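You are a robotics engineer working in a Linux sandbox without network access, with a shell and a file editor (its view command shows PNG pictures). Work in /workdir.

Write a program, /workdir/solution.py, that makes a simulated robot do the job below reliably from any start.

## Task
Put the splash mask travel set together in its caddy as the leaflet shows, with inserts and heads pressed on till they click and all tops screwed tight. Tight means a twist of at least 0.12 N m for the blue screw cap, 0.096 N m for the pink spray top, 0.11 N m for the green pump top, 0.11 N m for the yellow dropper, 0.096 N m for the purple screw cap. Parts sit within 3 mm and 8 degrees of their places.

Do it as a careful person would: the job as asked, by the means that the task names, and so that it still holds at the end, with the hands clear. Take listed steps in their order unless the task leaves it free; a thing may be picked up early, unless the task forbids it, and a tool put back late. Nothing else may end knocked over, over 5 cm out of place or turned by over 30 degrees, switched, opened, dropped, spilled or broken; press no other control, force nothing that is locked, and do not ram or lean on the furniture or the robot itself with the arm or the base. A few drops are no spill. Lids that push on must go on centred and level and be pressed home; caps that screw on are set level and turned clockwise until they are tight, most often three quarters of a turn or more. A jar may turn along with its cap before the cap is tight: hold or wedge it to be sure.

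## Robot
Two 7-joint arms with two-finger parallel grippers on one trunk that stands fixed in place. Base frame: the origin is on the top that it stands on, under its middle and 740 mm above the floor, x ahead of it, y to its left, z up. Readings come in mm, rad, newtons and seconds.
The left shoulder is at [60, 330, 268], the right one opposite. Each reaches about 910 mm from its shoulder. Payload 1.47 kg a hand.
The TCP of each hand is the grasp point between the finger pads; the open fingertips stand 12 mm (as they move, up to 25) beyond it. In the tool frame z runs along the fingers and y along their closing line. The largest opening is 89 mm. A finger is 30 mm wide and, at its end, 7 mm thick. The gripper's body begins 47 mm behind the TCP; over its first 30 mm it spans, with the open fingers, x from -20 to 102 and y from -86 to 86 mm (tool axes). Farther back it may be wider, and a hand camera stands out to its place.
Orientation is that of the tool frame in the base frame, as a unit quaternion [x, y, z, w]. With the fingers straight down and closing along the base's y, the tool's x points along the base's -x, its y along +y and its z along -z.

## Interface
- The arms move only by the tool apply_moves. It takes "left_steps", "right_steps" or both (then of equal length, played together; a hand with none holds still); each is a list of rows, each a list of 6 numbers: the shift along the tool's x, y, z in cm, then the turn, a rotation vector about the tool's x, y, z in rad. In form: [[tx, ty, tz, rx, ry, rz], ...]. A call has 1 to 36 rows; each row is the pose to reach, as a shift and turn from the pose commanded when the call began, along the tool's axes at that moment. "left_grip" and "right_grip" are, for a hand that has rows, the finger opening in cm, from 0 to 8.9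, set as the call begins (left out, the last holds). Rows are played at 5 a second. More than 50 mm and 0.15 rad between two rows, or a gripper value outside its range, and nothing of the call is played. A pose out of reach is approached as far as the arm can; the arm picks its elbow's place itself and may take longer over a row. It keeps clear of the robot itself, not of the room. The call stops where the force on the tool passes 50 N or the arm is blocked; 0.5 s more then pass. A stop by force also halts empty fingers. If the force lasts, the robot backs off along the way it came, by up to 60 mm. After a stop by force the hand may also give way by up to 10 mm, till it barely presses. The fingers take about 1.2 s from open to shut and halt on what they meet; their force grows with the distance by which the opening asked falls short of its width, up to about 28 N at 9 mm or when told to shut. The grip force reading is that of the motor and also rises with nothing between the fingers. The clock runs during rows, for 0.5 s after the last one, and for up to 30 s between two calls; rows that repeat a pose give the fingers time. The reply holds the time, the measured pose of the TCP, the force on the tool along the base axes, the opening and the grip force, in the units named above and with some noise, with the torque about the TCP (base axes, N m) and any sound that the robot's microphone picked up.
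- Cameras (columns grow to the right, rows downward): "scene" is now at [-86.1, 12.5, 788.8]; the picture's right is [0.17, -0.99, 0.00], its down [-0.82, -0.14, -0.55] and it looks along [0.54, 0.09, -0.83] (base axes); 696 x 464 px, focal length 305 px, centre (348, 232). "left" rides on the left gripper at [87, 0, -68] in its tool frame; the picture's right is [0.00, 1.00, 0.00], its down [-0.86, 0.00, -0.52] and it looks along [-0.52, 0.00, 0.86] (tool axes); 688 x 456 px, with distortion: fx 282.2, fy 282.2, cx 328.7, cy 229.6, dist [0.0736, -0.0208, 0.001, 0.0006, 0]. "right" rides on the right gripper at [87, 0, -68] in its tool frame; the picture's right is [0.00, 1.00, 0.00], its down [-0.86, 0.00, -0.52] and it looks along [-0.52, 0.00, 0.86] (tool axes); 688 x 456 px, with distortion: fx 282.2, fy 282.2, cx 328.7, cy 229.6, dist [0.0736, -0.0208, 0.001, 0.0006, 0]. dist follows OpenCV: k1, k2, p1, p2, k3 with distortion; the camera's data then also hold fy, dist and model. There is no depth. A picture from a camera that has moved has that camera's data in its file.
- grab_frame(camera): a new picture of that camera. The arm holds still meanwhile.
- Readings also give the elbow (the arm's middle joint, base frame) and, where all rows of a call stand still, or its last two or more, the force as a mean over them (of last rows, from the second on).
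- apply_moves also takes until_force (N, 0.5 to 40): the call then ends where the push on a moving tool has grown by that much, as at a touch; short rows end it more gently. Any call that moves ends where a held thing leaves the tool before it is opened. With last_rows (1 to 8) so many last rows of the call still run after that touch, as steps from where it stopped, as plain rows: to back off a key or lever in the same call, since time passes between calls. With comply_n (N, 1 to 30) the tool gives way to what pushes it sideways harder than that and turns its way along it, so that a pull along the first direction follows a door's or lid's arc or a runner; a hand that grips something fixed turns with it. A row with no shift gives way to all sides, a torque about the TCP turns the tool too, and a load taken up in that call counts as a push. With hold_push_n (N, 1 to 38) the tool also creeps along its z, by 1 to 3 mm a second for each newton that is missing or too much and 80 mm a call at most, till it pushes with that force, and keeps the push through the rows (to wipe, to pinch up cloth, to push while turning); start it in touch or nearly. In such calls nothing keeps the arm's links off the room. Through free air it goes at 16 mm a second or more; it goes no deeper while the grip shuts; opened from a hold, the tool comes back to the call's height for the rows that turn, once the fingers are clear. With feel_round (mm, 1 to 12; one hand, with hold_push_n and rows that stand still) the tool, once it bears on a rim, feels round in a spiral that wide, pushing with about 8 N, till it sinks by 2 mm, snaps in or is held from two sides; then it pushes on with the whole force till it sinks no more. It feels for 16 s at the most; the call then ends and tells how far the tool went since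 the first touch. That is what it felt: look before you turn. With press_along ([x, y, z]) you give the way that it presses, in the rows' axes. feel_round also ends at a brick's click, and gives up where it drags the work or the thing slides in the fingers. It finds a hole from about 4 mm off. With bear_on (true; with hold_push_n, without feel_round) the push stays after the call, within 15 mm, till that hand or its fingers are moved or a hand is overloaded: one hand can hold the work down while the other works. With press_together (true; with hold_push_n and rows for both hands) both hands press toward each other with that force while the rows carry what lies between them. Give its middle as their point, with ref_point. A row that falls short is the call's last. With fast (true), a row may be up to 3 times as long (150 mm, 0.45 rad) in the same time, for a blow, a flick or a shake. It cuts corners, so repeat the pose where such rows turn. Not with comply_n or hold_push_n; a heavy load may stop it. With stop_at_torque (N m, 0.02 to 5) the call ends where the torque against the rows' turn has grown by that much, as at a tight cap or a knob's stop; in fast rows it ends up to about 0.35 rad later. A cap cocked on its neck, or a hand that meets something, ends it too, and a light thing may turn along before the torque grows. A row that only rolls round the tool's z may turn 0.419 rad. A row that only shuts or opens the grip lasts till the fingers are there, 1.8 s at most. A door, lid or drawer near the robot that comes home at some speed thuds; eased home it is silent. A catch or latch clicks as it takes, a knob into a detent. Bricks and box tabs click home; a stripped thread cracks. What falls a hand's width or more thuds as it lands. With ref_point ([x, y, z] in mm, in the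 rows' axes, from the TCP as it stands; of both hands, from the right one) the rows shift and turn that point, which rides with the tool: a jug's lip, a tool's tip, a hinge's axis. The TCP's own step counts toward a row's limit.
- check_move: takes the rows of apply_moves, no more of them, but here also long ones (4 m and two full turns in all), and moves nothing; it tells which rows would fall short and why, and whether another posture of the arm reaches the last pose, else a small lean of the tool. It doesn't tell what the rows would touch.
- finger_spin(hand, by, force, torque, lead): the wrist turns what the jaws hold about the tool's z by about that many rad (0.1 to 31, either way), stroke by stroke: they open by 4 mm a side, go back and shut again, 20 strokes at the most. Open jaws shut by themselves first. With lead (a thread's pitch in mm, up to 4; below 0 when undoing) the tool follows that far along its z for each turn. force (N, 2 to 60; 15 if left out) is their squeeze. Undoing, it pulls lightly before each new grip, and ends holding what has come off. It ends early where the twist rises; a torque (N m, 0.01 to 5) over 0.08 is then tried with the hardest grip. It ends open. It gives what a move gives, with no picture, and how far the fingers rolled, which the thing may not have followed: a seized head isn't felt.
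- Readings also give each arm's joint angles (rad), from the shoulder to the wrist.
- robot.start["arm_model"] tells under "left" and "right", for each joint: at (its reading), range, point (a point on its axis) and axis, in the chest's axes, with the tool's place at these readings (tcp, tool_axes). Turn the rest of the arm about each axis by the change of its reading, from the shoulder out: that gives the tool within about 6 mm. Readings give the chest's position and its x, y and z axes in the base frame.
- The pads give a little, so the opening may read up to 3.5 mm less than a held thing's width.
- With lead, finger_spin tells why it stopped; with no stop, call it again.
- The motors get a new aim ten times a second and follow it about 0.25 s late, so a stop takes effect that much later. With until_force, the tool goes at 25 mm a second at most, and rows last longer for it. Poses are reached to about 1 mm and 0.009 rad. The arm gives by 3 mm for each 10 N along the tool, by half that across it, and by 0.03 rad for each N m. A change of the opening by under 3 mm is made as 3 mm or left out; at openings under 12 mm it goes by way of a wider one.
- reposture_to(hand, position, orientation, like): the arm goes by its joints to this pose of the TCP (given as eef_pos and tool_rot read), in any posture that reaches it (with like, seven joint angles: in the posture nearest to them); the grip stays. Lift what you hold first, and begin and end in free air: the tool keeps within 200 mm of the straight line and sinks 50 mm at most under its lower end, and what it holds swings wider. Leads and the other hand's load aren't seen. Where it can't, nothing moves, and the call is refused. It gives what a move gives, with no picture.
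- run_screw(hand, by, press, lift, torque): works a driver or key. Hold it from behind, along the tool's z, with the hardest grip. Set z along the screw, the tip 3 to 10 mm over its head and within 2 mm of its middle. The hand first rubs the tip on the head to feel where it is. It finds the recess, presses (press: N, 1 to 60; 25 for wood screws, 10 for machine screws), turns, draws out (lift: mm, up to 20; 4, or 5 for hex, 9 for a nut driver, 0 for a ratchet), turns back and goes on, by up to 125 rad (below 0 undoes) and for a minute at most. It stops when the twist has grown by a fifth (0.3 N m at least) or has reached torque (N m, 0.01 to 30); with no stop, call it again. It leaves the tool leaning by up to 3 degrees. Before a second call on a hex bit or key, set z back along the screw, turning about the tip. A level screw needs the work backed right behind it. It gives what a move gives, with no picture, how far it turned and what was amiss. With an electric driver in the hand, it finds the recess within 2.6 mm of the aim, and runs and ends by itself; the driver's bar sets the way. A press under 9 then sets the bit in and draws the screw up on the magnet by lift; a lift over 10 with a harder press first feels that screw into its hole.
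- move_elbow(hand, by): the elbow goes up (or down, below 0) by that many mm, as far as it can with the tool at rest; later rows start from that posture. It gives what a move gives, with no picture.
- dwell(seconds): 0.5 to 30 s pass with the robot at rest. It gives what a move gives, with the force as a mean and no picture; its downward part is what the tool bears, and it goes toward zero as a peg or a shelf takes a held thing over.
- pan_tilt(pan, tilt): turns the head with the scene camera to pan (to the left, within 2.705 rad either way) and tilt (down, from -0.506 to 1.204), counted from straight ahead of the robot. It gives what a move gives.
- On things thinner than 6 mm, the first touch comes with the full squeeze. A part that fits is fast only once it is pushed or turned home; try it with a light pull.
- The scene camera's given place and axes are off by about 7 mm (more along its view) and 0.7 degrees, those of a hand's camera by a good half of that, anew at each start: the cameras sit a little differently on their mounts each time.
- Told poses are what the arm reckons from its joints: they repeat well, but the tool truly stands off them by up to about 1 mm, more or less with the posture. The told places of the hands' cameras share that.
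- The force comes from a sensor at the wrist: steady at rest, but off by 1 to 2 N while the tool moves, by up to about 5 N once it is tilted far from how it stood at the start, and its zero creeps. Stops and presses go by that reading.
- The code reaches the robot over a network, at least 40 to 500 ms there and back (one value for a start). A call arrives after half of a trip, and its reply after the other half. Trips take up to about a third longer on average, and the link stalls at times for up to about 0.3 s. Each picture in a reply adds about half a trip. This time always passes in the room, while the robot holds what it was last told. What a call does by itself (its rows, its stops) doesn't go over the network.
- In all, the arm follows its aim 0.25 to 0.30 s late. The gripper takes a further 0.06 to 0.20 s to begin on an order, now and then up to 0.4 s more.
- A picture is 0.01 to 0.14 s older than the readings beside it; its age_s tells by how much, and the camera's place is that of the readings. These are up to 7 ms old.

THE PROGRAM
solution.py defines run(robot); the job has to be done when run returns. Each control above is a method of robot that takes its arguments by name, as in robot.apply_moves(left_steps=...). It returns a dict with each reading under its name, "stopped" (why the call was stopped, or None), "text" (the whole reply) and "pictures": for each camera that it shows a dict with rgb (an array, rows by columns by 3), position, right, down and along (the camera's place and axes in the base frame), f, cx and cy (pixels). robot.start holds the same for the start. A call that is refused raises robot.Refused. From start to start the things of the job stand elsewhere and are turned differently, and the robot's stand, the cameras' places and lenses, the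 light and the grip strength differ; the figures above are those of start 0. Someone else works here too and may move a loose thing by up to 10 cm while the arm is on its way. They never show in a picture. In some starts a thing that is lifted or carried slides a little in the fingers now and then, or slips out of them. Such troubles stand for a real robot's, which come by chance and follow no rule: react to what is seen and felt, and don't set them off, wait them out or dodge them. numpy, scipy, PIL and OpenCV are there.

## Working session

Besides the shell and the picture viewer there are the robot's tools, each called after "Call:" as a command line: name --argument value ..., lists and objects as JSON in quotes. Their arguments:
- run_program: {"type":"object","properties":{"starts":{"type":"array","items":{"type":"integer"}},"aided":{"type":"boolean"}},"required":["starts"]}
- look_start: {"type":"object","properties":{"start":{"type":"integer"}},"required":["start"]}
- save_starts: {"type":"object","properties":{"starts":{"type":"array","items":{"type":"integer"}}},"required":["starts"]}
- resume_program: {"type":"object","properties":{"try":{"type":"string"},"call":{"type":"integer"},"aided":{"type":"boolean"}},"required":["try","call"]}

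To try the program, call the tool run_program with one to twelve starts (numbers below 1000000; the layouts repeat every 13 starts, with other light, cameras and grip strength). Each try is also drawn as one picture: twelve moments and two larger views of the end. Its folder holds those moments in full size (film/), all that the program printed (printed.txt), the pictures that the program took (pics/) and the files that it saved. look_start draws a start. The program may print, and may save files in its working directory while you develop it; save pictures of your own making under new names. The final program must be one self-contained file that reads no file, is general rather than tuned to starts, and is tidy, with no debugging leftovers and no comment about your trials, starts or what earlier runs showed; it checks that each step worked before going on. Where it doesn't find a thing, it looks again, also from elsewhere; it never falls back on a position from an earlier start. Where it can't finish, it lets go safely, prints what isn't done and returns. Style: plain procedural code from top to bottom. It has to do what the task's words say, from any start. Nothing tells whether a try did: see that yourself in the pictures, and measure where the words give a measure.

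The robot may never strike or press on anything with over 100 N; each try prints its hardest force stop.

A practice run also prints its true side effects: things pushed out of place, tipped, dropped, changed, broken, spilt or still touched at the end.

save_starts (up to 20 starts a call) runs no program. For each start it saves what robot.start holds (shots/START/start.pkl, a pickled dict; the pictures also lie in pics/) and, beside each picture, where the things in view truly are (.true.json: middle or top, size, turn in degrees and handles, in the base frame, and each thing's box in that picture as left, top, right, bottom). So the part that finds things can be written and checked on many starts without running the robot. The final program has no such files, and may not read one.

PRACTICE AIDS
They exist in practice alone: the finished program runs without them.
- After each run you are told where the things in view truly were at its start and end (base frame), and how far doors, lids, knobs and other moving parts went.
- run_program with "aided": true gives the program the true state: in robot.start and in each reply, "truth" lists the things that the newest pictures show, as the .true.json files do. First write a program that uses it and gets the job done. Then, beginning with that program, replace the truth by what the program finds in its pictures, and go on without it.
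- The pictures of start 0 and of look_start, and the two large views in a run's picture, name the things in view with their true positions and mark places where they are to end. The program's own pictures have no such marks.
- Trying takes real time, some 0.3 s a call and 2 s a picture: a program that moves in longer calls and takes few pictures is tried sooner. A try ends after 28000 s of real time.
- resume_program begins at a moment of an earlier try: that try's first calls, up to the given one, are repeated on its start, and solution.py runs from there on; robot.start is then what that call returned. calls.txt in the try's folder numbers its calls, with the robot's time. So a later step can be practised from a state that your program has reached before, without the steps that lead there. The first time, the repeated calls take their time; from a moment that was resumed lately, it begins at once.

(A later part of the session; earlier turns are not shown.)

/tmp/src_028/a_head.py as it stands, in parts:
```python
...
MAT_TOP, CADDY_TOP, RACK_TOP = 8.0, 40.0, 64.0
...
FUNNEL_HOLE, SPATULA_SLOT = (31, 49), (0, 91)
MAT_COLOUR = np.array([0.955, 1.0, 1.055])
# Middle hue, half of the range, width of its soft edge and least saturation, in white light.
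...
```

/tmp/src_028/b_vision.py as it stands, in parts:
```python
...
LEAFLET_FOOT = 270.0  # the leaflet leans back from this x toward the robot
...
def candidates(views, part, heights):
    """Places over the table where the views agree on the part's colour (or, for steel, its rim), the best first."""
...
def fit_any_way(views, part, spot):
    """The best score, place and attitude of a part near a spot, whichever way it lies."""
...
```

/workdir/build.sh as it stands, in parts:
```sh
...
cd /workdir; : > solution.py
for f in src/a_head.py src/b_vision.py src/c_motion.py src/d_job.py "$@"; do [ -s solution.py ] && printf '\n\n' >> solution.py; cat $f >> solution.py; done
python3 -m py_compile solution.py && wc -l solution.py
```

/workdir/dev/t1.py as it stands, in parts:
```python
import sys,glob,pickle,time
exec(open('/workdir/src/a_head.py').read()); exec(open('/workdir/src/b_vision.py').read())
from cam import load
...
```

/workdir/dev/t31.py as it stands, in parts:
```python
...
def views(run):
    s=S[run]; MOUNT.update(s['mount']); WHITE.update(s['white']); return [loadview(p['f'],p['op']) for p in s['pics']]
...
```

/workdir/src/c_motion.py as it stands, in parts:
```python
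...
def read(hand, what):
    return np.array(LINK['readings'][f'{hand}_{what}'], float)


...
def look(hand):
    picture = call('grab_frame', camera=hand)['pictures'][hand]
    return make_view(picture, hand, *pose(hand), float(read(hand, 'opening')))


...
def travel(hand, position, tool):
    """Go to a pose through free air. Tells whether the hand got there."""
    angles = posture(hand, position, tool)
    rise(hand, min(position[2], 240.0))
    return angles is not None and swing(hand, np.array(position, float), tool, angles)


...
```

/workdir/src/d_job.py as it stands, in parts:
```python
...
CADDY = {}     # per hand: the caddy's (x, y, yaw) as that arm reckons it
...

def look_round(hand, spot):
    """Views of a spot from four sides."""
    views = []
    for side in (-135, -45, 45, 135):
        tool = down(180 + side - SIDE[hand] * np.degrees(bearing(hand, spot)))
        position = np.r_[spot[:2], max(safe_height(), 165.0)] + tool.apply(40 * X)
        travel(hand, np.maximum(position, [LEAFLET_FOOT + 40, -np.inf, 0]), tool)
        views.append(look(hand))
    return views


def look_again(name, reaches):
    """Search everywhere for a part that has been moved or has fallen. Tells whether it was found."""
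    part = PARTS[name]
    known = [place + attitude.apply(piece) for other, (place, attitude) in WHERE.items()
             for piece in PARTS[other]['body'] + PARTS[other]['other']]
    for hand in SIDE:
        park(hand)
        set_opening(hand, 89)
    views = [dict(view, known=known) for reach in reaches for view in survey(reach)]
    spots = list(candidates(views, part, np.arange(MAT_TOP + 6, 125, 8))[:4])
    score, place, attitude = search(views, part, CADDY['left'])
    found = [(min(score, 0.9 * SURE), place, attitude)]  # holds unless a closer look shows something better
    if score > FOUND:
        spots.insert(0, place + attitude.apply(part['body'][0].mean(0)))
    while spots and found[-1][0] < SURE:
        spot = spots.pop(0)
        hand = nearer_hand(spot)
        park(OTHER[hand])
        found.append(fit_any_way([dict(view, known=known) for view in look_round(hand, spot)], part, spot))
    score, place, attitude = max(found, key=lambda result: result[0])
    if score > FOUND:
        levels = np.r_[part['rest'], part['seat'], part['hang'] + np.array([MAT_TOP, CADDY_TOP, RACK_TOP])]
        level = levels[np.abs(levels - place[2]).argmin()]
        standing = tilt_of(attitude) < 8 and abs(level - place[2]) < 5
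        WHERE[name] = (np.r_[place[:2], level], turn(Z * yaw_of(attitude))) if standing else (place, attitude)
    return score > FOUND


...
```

```bash
cd /workdir
python3 - <<'E'
import glob,re,collections
N=collections.defaultdict(list)
for f in sorted(glob.glob('runs/035*/log.txt')):
    cur=None;k=0
    for l in open(f):
        if l.startswith('====='): cur=l[6:].strip()
        if '> pick' in l or '> hand_over' in l: k=0
        if '> advance' in l: k+=1; a=float(l.split()[2])-3
        if '> lower' in l and ('top' in cur or 'cap' in cur or 'drop' in cur or 'spat' in cur): N[cur].append(f'{k-1}{"" if "True" in l else "F"}({a:.0f})')
for n,v in N.items(): print(f'{n:18s}',' '.join(v))
E
cat > dev/sp.sh <<'E'
awk '/===== spatula/{f=1} /===== funnel/{f=0} f' runs/$1/log.txt | grep -E "^EV (DROP|INHAND|LOWERED|RESULT|NOTRAVEL|REFUSED)|> (look_again|fit_any_way|choose_grip|close_on|hand_over|stands_there|put_down)" | sed -E 's/array\(//g; s/np\.[a-zA-Z0-9_]*//g; s/ cpu.*//; s/\.0([],) ])/\1/g; s/[()]//g; s/  +/ /g; s/, /,/g' | cut -c1-150
E
for s in 207; do echo "== $s"; bash dev/sp.sh 035_start$s | head -75; done
```

```text
green pump top     0(-1) 1(0) 4(-1) 5(-0) 4(-0) 0(-1) 4(0) 1(1)
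pink spray top     4(-1) 0(0) 4(-0) 4(-0) 1(-0) 0(-1) 4(0) 0(0)
purple screw cap   4(-1) 0(-0) 4(0) 0(-1) 0(-0) 0(-0) 0(0) 0(-0)
yellow dropper     0(-0) 0(-0) 0(-0) 0(-1) 3(0) 0(-0) 6(-0) 0(1)
blue screw cap     0(-0) 0(-1) 0(-0) 0(0) 0(-0) 1(-0) 0(-0) 0(-0)
spatula            8(0) 0(2) 1(-1) 0(-0) 17(-0) 18F(20) 0(0) 0(3) 0(-0) 0(-1) 0(1)
== 207
 > choose_grip [ 0.,0.,60.],[ -0.,180.,0.],4,'fit','lean 0','room 99.0'
 > choose_grip [ 0.,0.,60.],[ -0.,180.,0.],4,'fit','lean 0','room 99.0'
 > close_on [-0. ,0. ,60.45],[ -0.,180.,0.],4,'fit'
EV DROP at [469. 271. 236.]
 > fit_any_way 0.33,[ 614.79,-336.79,116.13],'tilt 114','axis',[ 0.84,-0.36,-0.4 ],'true',[516,258,10],97,90
 > fit_any_way 0.7,[516.62,256.79,11.37],'tilt 90','axis',[-0.99,-0.11,0. ],'true',[516,258,10],97,90
 > look_again ,[556.36,261.38,11.18],90
 > choose_grip [-0.,-6.,35.],[-90.,90.,0.],12,'pass','lean 2','room 56.2'
 > close_on [-0. ,-2.96,35. ],[-90.,90.,0.],12,'pass'
 > close_on [-0. ,0. ,59.93],[180.,180.,0.],4,'fit'
 > hand_over 'right',True
EV INHAND right [-1.2,-0.4,47.8],-180,176
EV LOWERED True calls 3 [442.,131.,60.],-180,177
 > stands_there True
EV RESULT True,[444,131,60],180,216
 > choose_grip [ 0.,0.,60.],[180.,180.,0.],4,'fit','lean 0','room 1.1'
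 > choose_grip [ 0.,0.,60.],[180.,180.,0.],4,'fit','lean 0','room 0.1'
 > close_on [ 0. ,-0. ,60.45],[180.,180.,0.],4,'fit'
EV DROP at [461. 348. 236.]
EV NOTRAVEL right [ 591.34 -533.12 176. ] [-41.91 175.05 0. ]
EV NOTRAVEL right [ 645.12 -550.66 176. ] [-153.42 94.14 0. ]
EV NOTRAVEL right [ 662.66 -496.88 176. ] [175.05 41.91 -0. ]
 > fit_any_way 0.26,[ 582.65,-563.73,63.19],'tilt 47','axis',[-0.34,0.65,0.68],'true',[462,300,10],180,90
EV NOTRAVEL right [ 595.42 -548.77 176. ] [-39.85 175.53 0. ]
EV NOTRAVEL right [ 648.77 -567.58 176. ] [-152.3 95.95 0. ]
EV NOTRAVEL right [ 667.58 -514.23 176. ] [175.53 39.85 -0. ]
 > fit_any_way 0.83,[ 585.32,-575.43,50.7 ],'tilt 48','axis',[-0.38,0.63,0.67],'true',[462,300,10],180,90
 > look_again ,[ 600.57,-600.75,23.74],48
 > choose_grip None
EV NOTRAVEL right [ 646.76 -493.38 176. ] [-157.51 87.13 0. ]
EV NOTRAVEL right [ 659.38 -438.24 176. ] [172.98 49.77 -0. ]
 > fit_any_way 0.29,[ 635.91,-453.36,74.74],'tilt 90','axis',[-1.,0.,0.],'true',[462,300,10],180,90
EV NOTRAVEL right [ 591.38 -531.7 176. ] [-42.12 175. 0. ]
EV NOTRAVEL right [ 645.2 -549.12 176. ] [-153.53 93.96 0. ]
EV NOTRAVEL right [ 662.62 -495.3 176. ] [175. 42.12 -0. ]
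 > fit_any_way 0.83,[ 662.88,-487.6 ,19.87],'tilt 102','axis',[-0.97,-0.13,-0.2 ],'true',[462,300,10],180,90
 > look_again ,[ 701.71,-482.55,28.02],102
 > choose_grip None
EV NOTRAVEL right [ 591.34 -533.12 176. ] [-41.91 175.05 0. ]
EV NOTRAVEL right [ 645.12 -550.66 176. ] [-153.42 94.14 0. ]
EV NOTRAVEL right [ 662.66 -496.88 176. ] [175.05 41.91 -0. ]
 > fit_any_way 0.28,[ 590.19,-575.49,50.74],'tilt 44','axis',[0.15,0.68,0.72],'true',[462,300,10],180,90
EV NOTRAVEL right [ 595.34 -551.6 176. ] [-39.44 175.63 0. ]
EV NOTRAVEL right [ 648.6 -570.66 176. ] [-152.07 96.3 0. ]
EV NOTRAVEL right [ 667.66 -517.4 176. ] [175.63 39.44 -0. ]
 > fit_any_way 0.87,[ 592.1 ,-591.26,33.88],'tilt 59','axis',[-0.71,0.48,0.51],'true',[462,300,10],180,90
 > look_again ,[ 620.65,-610.42,13.43],59
 > choose_grip [ 0. ,0.81,31.99],[-90.,112.,0.],12,'pass','lean 35','room 99.0'
EV NOTRAVEL right [ 549.4 -684.56 176. ] [-130.98 62.76 -2.36]
EV NOTRAVEL right [ 642.54 -487.2 176. ] [-157.87 86.46 0. ]
EV NOTRAVEL right [ 654.7 -431.96 176. ] [172.77 50.5 -0. ]
 > fit_any_way 0.28,[ 633.65,-449.33,75.84],'tilt 90','axis',[1.,0.,0.],'true',[462,300,10],180,90
EV NOTRAVEL right [ 591.38 -531.7 176. ] [-42.12 175. 0. ]
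EV NOTRAVEL right [ 645.2 -549.12 176. ] [-153.53 93.96 0. ]
EV NOTRAVEL right [ 662.62 -495.3 176. ] [175. 42.12 -0. ]
 > fit_any_way 0.78,[ 661.74,-483.61,22.3 ],'tilt 97','axis',[-0.99,-0.07,-0.12],'true',[462,300,10],180,90
 > look_again ,[ 701.33,-480.63,27.14],97
 > choose_grip None
EV NOTRAVEL right [ 642.46 -488.76 176. ] [-157.76 86.66 0. ]
EV NOTRAVEL right [ 654.76 -433.54 176. ] [172.84 50.28 -0. ]
 > fit_any_way 0.29,[ 634.5 ,-449.8 ,75.73],'tilt 90','axis',[1. ,0. ,0.01],'true',[462,300,10],180,90
EV NOTRAVEL right [ 591.34 -533.12 176. ] [-41.91 175.05 0. ]
EV NOTRAVEL right [ 645.12 -550.66 176. ] [-153.42 94.14 0. ]
EV NOTRAVEL right [ 662.66 -496.88 176. ] [175.05 41.91 -0. ]
 > fit_any_way 0.7,[ 650.73,-530.03,63.05],'tilt 49','axis',[0.34,0.68,0.65],'true',[462,300,10],180,90
 > look_again ,[ 637.11,-557.18,37.02],49
 > choose_grip [ 0.81,-0. ,31.99],[180.,112.,180.],3.4,'pass','lean 61','room 41.7'
EV NOTRAVEL right [ 569.81 -612.32 176. ] [169.5 60.58 -0. ]
EV NOTRAVEL right [ 637.11 -557.18 176. ] [169.5 60.58 -0. ]
 > close_on None
EV NOTRAVEL right [ 646.76 -493.38 176. ] [-157.51 87.13 0. ]
EV NOTRAVEL right [ 659.38 -438.24 176. ] [172.98 49.77 -0. ]
 > fit_any_way 0.27,[ 635.4 ,-452.89,75.92],'tilt 88','axis',[1. ,0.02,0.03],'true',[462,300,10],180,90
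EV NOTRAVEL right [ 592.85 -533.14 176. ] [-41.98 175.04 0. ]
EV NOTRAVEL right [ 646.64 -550.65 176. ] [-153.45 94.08 0. ]
```

```bash
cd /workdir; for s in 201 43; do echo "== $s"; bash dev/sp.sh 035_start$s | grep -v "NOTRAVEL" | sed -E "s/'axis',\[[^]]*\],//; s/\.[0-9]+//g; s/ +,/,/g" | sed -n '4,42p'; done
```

```text
== 201
 > fit_any_way 0,[408,380,83],'tilt 175','true',[408,381,84],90,5
 > look_again,[412,380,123],175
 > choose_grip [ 0.,-0.,50.],[-90.,0.,0.],12,'pass','lean 5','room 33'
 > close_on [ 0.,-0.,49],[-90.,0.,0.],12,'pass'
EV DROP at [442. 225. 236.]
 > hand_over 'left',False
 > fit_any_way 0,[434,120,73],'tilt 41','true',[401,180,10],84,90
 > fit_any_way 0,[401,179,11],'tilt 90','true',[401,180,10],84,90
 > look_again,[441,174,11],90
 > choose_grip [-0.,-6.,35.],[-90.,90.,0.],12,'pass','lean 3','room -18'
 > close_on None
 > fit_any_way 0,[442,111,88],'tilt 42','true',[401,180,10],84,90
 > fit_any_way 0,[401,179,10],'tilt 90','true',[401,180,10],84,90
 > look_again,[441,174,10],90
 > choose_grip [ 0.,0,31],[-90.,112.,0.],12,'pass','lean 22','room -18'
 > close_on None
 > fit_any_way 0,[439,109,91],'tilt 42','true',[401,180,10],84,90
 > fit_any_way 0,[401,179,11],'tilt 90','true',[401,180,10],84,90
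 > look_again,[362,183,11],90
 > choose_grip [-1,-5,77],[ -96.,90.,-178.],14,'move','lean 0','room -13'
 > close_on None
 > fit_any_way 0,[435,117,77],'tilt 135','true',[401,180,10],84,90
 > fit_any_way 0,[438,110,89],'tilt 43','true',[401,180,10],84,90
 > fit_any_way 0,[401,179,10],'tilt 90','true',[401,180,10],84,90
 > look_again,[441,174,10],90
 > choose_grip [-0,-6,77],[-87.,90.,1.],14,'move','lean 0','room -17'
 > close_on None
 > fit_any_way 0,[439,110,88],'tilt 42','true',[401,180,10],84,90
 > fit_any_way 0,[439,116,77],'tilt 136','true',[401,180,10],84,90
 > fit_any_way 0,[401,178,11],'tilt 90','true',[401,180,10],84,90
 > look_again,[441,174,11],90
 > choose_grip [ 0,-5,57],[-84.,90.,2.],14,'move','lean 0','room -18'
 > close_on None
 > fit_any_way 0,[ 632,-477,80],'tilt 90','true',[401,180,10],84,90
 > fit_any_way 0,[439,111,84],'tilt 135','true',[401,180,10],84,90
 > fit_any_way 0,[440,122,75],'tilt 42','true',[401,180,10],84,90
 > fit_any_way 0,[401,179,11],'tilt 90','true',[401,180,10],84,90
 > look_again,[440,174,11],90
 > choose_grip [ 0.,6.,35.],[90.,90.,0.],12,'pass','lean 4','room -18'
== 43
EV DROP at [473. 228. 236.]
 > fit_any_way 0,[ 636,-477,74],'tilt 90','true',[450,207,40],91,39
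 > fit_any_way 0,[449,205,40],'tilt 39','true',[450,207,40],91,39
 > look_again,[474,206,9],39
 > choose_grip [ -1,-11,69],[-94.,141.,1.],12,'move','lean 0','room -2'
 > close_on None
 > fit_any_way 0,[449,205,40],'tilt 39','true',[450,207,40],91,39
 > look_again,[474,206,9 ],39
 > choose_grip [ -1,-11,69],[-93.,141.,1.],12,'move','lean 0','room -2'
 > close_on None
 > fit_any_way 0,[ 636,-477,74],'tilt 90','true',[450,207,40],91,39
 > fit_any_way 0,[448,205,40],'tilt 39','true',[450,207,40],91,39
 > look_again,[474,206,9],39
 > choose_grip [ -0,-11,69],[-92.,141.,1.],12,'move','lean 0','room -2'
 > close_on None
 > fit_any_way 0,[449,205,40],'tilt 39','true',[450,207,40],91,39
 > look_again,[474,205,9 ],39
 > choose_grip [ -0,-11,69],[ -92.,141.,-179.],12,'move','lean 0','room -2'
 > close_on None
 > fit_any_way 0,[ 636,-477,74],'tilt 90','true',[450,207,40],91,39
 > fit_any_way 0,[449,205,40],'tilt 39','true',[450,207,40],91,39
 > look_again,[474,206,9],39
 > choose_grip [ -0,-11,69],[-93.,141.,1.],12,'move','lean 0','room -2'
 > close_on None
 > fit_any_way 0,[ 637,-478,73],'tilt 90','true',[450,207,40],91,39
 > fit_any_way 0,[449,205,40],'tilt 39','true',[450,207,40],91,39
 > look_again,[474,205,9 ],39
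 > choose_grip [ 0.,0.,60.],[180.,180.,0.],4,'fit','lean 39','room -8'
 > close_on None
 > fit_any_way 0,[ 636,-478,73],'tilt 90','true',[450,207,40],91,39
 > fit_any_way 0,[449,205,40],'tilt 39','true',[450,207,40],91,39
 > look_again,[474,205,9],39
 > choose_grip [ -0,-11,69],[ -92.,141.,-179.],12,'move','lean 0','room -2'
 > close_on None
 > fit_any_way 0,[ 637,-477,73],'tilt 90','true',[450,207,40],90,39
 > fit_any_way 0,[449,205,40],'tilt 39','true',[450,207,40],90,39
 > look_again,[474,205,9],39
 > choose_grip [ 0,3,56],[-92.,141.,1.],12,'move','lean 0','room -9'
 > close_on None
```

```bash
cd /workdir; for s in 28 29 202 107; do echo "== $s"; bash dev/sp.sh 035_start$s | grep -v "NOTRAVEL\|'fit','lean\|fit_any" | sed -E "s/'axis',\[[^]]*\],//; s/\.[0-9]+//g; s/ +,/,/g; s/> //; s/choose_grip \[[^]]*\],/G /; s/close_on \[.*/ok/; s/look_again ,/L/; s/'//g" | tr '\n' ';' | cut -c1-2300; echo; done
```

```text
== 28
 ok;EV DROP at [463. 234. 236.]; look_again,[551,220,10],90; G [-90.,90.,0.],12,pass,lean 8,room 24; ok; hand_over left,False; look_again,[447,2,42],89; G [ 94.,91.,179.],13,move,lean 0,room -12; ok; put_down ; look_again,[ 513,-259,11],90; G [-90.,90.,0.],12,pass,lean 1,room 99; ok; ok; hand_over left,True;EV INHAND left [-0,-0,44 ],180,2;EV LOWERED True calls 2 [442.,130.,60.],180,2; stands_there True;EV RESULT True,[443,130,60],0,450; G [-104.,180.,0.],12,move,lean 0,room 22; ok;EV DROP at [429. 316. 236.]; look_again,[500,214,12],91; G [-90.,90.,0.],12,pass,lean 7,room 0; close_on None; look_again,[444,272,9],90; G [ -71.,90.,-179.],13,move,lean 0,room 12; ok; put_down ; look_again,[518,237,10],90; G [-90.,90.,0.],12,pass,lean 8,room 28; ok; hand_over left,False; look_again,[ 475,-115,6],59; G [180.,90.,0.],3,pass,lean 35,room 5; close_on None; look_again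,[ 473,-116,5],59; G [180.,112.,0.],3,pass,lean 18,room 6; close_on None; look_again,[ 469,-120,5],61; G [180.,90.,0.],3,pass,lean 32,room 8; close_on None; look_again,[ 465,-123,4],61; G [180.,90.,0.],3,pass,lean 34,room 11; close_on None; look_again,[ 463,-124,6],62; G [ 0.,112.,0.],3,pass,lean 19,room 13; close_on None; look_again,[ 460,-126,6],62; G [ 0.,90.,0.],3,pass,lean 31,room 12; close_on None; look_again,[ 457,-127,6],63; G [ 0.,112.,0.],3,pass,lean 19,room 15; ok;EV REFUSED reposture_to {hand: right,position: [430,-20,270],orientation: [-0,0,0,0;EV REFUSED reposture_to {hand: right,position: [502,56,331],orientation: [-0,0; ok; hand_over left,True;EV INHAND left [-0,0,43],-180,179;EV LOWERED True calls 2 [442.,130.,60.],-180,179; stands_there True;EV RESULT True,[443,130,60],180,1293;

== 29
 ok;EV DROP at [440. 252. 236.]; look_again,[431,163,13],87; G [180.,68.,180.],3,pass,lean 25,room -7; close_on None; look_again,[431,163,13],87; G [ -0.,68.,-180.],3,pass,lean 25,room -6; close_on None; look_again,[431,163,14],90; G [ -0.,90.,-180.],3,pass,lean 2,room -18; close_on None; look_again,[440,244,17],93; G [ 3.,87.,-0.],4,move,lean 0,room -0; ok; put_down ; look_again,[592,318,16],89; G [ 0.,90.,0.],3,pass,lean 11,room 84; ok; ok; hand_over right,True;EV INHAND right [-1,0,45],0,0;EV LOWERED True calls 2 [443.,132.,60.],0,0; stands_there True;EV RESULT True,[443,132,60],1,1135; ok;EV DROP at [433. 343. 236.]; look_again,[627.,107,44. ],0; close_on None; look_again,[627.,109.,44.],0; close_on None; look_again,[ 614,-547,49],83; choose_grip None; look_again,[437,310,11],90; G [-90.,90.,0.],12,pass,lean 2,room -18; close_on None; look_again,[437,310,11],90; G [ -90.,90.,-180.],12,pass,lean 2,room -18; close_on None; look_again,[437,310,11],90; G [-90.,112.,0.],12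,pass,lean 22,room -18; close_on None; look_again,[437,309,10],90; G [-89.,90.,179.],13,move,lean 0,room -17; close_on None; look_again,[439,230,13],90; G [ -90.,90.,-180.],12,pass,lean 5,room -18; close_on None; look_again,[437,310,10],90; G [-91.,90.,-1.],13,move,lean 0,room -17; close_on None; look_again,[627.,109.,44.],0; close_on None; look_again,[627.,109.,44.],0; close_on None; look_again,[437,310,11],89; G [90.,90.,0.],12,pass,lean 2,room -17; close_on None;EV RESULT False,[437,272,10],90,2593;

== 202
 ok;EV DROP at [473. 164. 236.]; look_again,[476,140,8. ],0; ok;EV INHAND left [-5,0,44],0,0;EV LOWERED True calls 70 [444.,30.,60.],0,2; stands_there True;EV RESULT True,[442,30,60],0,203; G [-104.,180.,0.],12,move,lean 0,room 21; ok;EV DROP at [434. 202. 236.]; look_again,[479,84,10],89; G [ -90.,68.,-180.],12,pass,lean 23,room 0; close_on None; look_again,[ 689,-510,81],90; G [180.,112.,0.],3,pass,lean 34,room 99; close_on None; look_again,[479,84,11],90; G [ -90.,68.,-180.],12,pass,lean 23,room -0; close_on None; look_again,[479,84,11],90; G [ -90.,68.,-180.],12,pass,lean 22,room 0; close_on None; look_again,None; look_again,[432,148,11],90; G [-89.,90.,178.],14,move,lean 0,room 6; ok; put_down ; look_again,[513,217,10],90; G [-90.,90.,0.],12,pass,lean 1,room 21; ok; ok; hand_over right,True;EV INHAND right [-1,0,44 ],0,178;EV LOWERED False calls 75 [432.,31.,80.],0,172; put_down ; look_again,[ 445,-358,15],90; G [31.,90.,-1.],9,move,lean 0,room 98; close_on None; look_again,[ 444,-351,11],90; G [90.,90.,0.],12,pass,lean 3,room 99; ok; ok; hand_over left,True;EV INHAND left [-0,0,45. ],180,2;EV LOWERED True calls 3 [442.,30.,60.],-180,2; stands_there True;EV RESULT True,[444,30,60],0,1324;

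== 107
 ok;EV DROP at [443. 278. 236.]; look_again,[444,270,8. ],0; ok;EV INHAND left [ 1,-0,44 ],0,0;EV LOWERED True calls 35 [444.,131.,60.],0,1; stands_there True;EV RESULT True,[444,131,60],0,203; G [104.,180.,0.],11,move,lean 0,room 14; ok;EV DROP at [455. 213. 236.]; look_again,None; look_again,[385,161,11],90; G [ -90.,90.,-179.],12,move,lean 0,room -14; ok; put_down ; look_again,[435,259,11],90; G [ -90.,90.,-180.],12,pass,lean 2,room 13; ok; ok; hand_over right,True;EV INHAND right [-1,-0,46 ],-180,178;EV LOWERED True calls 3 [443.,131.,60.],-180,179; stands_there True;EV RESULT True,[444,131,60],180,431;
```

```bash
cd /workdir; python3 - <<'E'
def sub(f,a,b):
    s=open(f).read(); assert s.count(a)==1,(f,a,s.count(a)); open(f,'w').write(s.replace(a,b))
sub('src/d_job.py','''    """Views of a spot from four sides."""''','''    """Views of a spot from four sides, as far as the hand gets there."""''')
sub('src/d_job.py','''        travel(hand, np.maximum(position, [LEAFLET_FOOT + 40, -np.inf, 0]), tool)
        views.append(look(hand))
''','''        if travel(hand, np.maximum(position, [LEAFLET_FOOT + 40, -np.inf, 0]), tool):
            views.append(look(hand))
''')
sub('src/d_job.py','''    spots = list(candidates(views, part, np.arange(MAT_TOP + 6, 125, 8))[:4])
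''','''    spots = sorted(candidates(views, part, np.arange(MAT_TOP + 6, 125, 8))[:16], key=off_mat)[:4]
''')
sub('src/d_job.py','''        found.append(fit_any_way([dict(view, known=known) for view in look_round(hand, spot)], part, spot))
''','''        views = [dict(view, known=known) for view in look_round(hand, spot)]
        if len(views) > 1:
            found.append(fit_any_way(views, part, spot))
''')
sub('src/d_job.py','''def look_round(hand, spot):''','''def off_mat(spot):
    return bool((np.abs(spot[:2] - CADDY['left'][:2]) > MAT_REACH).any())


def look_round(hand, spot):''')
sub('src/a_head.py','''MAT_COLOUR =''','''MAT_REACH = (150.0, 430.0)  # how far the mat and its verge reach from the caddy's middle, in x and y
MAT_COLOUR =''')
E
ls dev; cat runs/035_start207/pics/$(ls runs/035_start207/pics | grep json | sed -n 8p); grep -h "> candidates \[\[" runs/035_start207/log.txt | sed -n '2,3p' | cut -c1-200;  grep -h "fit_caddy" runs/035_start207/log.txt | cut -c1-200
```

```text
a.png
a0.png
a1.png
b.png
ba.py
base.py
c1.py
cal.pkl
calls.py
cam.py
e1.py
e2.py
e3.py
e4.py
e5.py
e6.py
e7.py
ev.py
f.sh
fallen.pkl
head.pkl
mont.py
ortho.py
rec.py
scenes0.png
scenes12.png
scenes4.png
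scenes8.png
sp.py
sp.sh
surv.pkl
t1.py
t10.py
t11.py
t12.py
t13.py
t14.py
t15.py
t16.py
t17.py
t18.py
t19.py
t2.py
t20.py
t21.py
t22.py
t23.py
t24.py
t25.py
t26.py
t27.py
t28.py
t29.py
t3.py
t30.py
t31.py
t32.py
t33.py
t4.py
t5.py
t6.py
t7.py
t8.py
t9.py
v1.py
x.npy
x_drop.py
x_head.py
x_inject.py
x_spat.py
x_spat2.py
x_spat3.py
x_spat4.py
x_touch.py
{"position": [526.7, -272.4, 348.4], "right": [-0.0042, -1.0, 0.0025], "down": [-0.8568, 0.0049, 0.5156], "along": [-0.5156, 0.0, -0.8568], "f": 282.2, "cx": 328.7, "cy": 229.6, "fy": 282.2, "dist": [0.0736, -0.0208, 0.001, 0.0006, 0], "model": "radial", "age_s": 0.122}  > candidates [[627.0, -515.0, 62.0], [631.5, -531.5, 22.0], [622.5, -416.0, 110.0], [462.0, 335.5, 14.0]] cpu3.6
  > candidates [[627.0, -513.5, 62.0], [631.5, -534.5, 14.0], [622.5, -410.0, 118.0], [625.5, -437.0, 78.0]] cpu3.3
  > fit_caddy ((array([443.29,  38.71,  -0.02]), np.float64(0.967680608365019)), array([-0.64,  0.22, -1.17, -0.2 ,  0.28, -0.25,  0.08,  0.09])) cpu0.3
  > fit_caddy ((array([443.46,  39.84,   0.01]), np.float64(0.9626506024096385)), array([-0.78, -2.55, 16.09, -0.13,  0.28,  0.49, -0.03, -0.12])) cpu0.3
```

```bash
cd /workdir; cat build.sh; ./build.sh; wc -l solution.py; awk 'length>120{print FILENAME": "FNR}' solution.py; python3 -m pyflakes solution.py 2>&1 | head; diff /tmp/solution_028.py solution.py
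```

```text
#!/bin/bash
# usage: build.sh [extra files]  (dev build adds src/z_dev.py)
cd /workdir; : > solution.py
for f in src/a_head.py src/b_vision.py src/c_motion.py src/d_job.py "$@"; do [ -s solution.py ] && printf '\n\n' >> solution.py; cat $f >> solution.py; done
python3 -m py_compile solution.py && wc -l solution.py
1258 solution.py
1258 solution.py
python3.13: No module named pyflakes
21a22
> MAT_REACH = (150.0, 430.0)  # how far the mat and its verge reach from the caddy's middle, in x and y
636c637
< def advance(hand, position):
---
> def advance(hand, position, gently=False):
637a639
>     step, touch = (1.5, 6) if gently else (5, 8)
639c641
<         if not move(hand, position, step=5, until_force=8)['stopped']:
---
>         if not move(hand, position, step=step, until_force=touch)['stopped']:
803a806,809
> def off_mat(spot):
>     return bool((np.abs(spot[:2] - CADDY['left'][:2]) > MAT_REACH).any())
> 
> 
805c811
<     """Views of a spot from four sides."""
---
>     """Views of a spot from four sides, as far as the hand gets there."""
810,811c816,817
<         travel(hand, np.maximum(position, [LEAFLET_FOOT + 40, -np.inf, 0]), tool)
<         views.append(look(hand))
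---
>         if travel(hand, np.maximum(position, [LEAFLET_FOOT + 40, -np.inf, 0]), tool):
>             views.append(look(hand))
824c830
<     spots = list(candidates(views, part, np.arange(MAT_TOP + 6, 125, 8))[:4])
---
>     spots = sorted(candidates(views, part, np.arange(MAT_TOP + 6, 125, 8))[:16], key=off_mat)[:4]
833c839,841
<         found.append(fit_any_way([dict(view, known=known) for view in look_round(hand, spot)], part, spot))
---
>         views = [dict(view, known=known) for view in look_round(hand, spot)]
>         if len(views) > 1:
>             found.append(fit_any_way(views, part, spot))
1076c1084,1085
< # Sideways steps with which to feel for a mouth, as complex numbers.
---
> # Sideways steps with which to feel for a mouth, as complex numbers in the tool's x and y.
> # The fingers centre a part along y only, so the steps go farther along x.
1078c1087
<           for radius, count in ((1.2, 5), (2.4, 9)) for step in range(count)]
---
>           for radius, count in ((1.2, 5), (2.4, 9)) for step in range(count)] + [4, -4, 6, -6]
1080c1089
< PROUD, SLACK = {'stand': 0, 'press': 2, 'screw': 4}, {'stand': 16, 'press': 3.3, 'screw': 5}
---
> PROUD, SLACK = {'stand': 0, 'press': 2, 'screw': 4}, {'stand': 16, 'press': 3.3, 'screw': 6}
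1106a1116
>     gently = part['how'] == 'screw' or part is PARTS['spatula']  # a hard touch would tilt these in the fingers
1108c1118
<     left = advance(hand, target - 3 * Z) - 3
---
>     left = advance(hand, target - 3 * Z, gently) - 3
1111c1121
<         target = middle + [nudge.real, nudge.imag, 0]
---
>         target = middle + AIM[hand][1].apply([nudge.real, nudge.imag, 0])
1114c1124
<         before, left = left, advance(hand, target - 3 * Z) - 3
---
>         before, left = left, advance(hand, target - 3 * Z, gently) - 3
1196c1206
<     """Whether a picture shows the part where it was let go. A spatula that has tipped in its slot is stood up."""
---
>     """Whether pictures show the part where it was let go. A spatula that has tipped in its slot is stood up."""
1207a1218,1220
>     if seen and name == 'spatula':  # from the end of its slot, it looks much the same lying as standing
>         move(hand, AIM[hand][0] + attitude.apply(70 * Y))
>         seen = best_match([look(hand)], part, place, [attitude], 4.5)[0] > STILL_THERE
1214c1227
<     for _ in range(8):
---
>     for _ in range(12):
```

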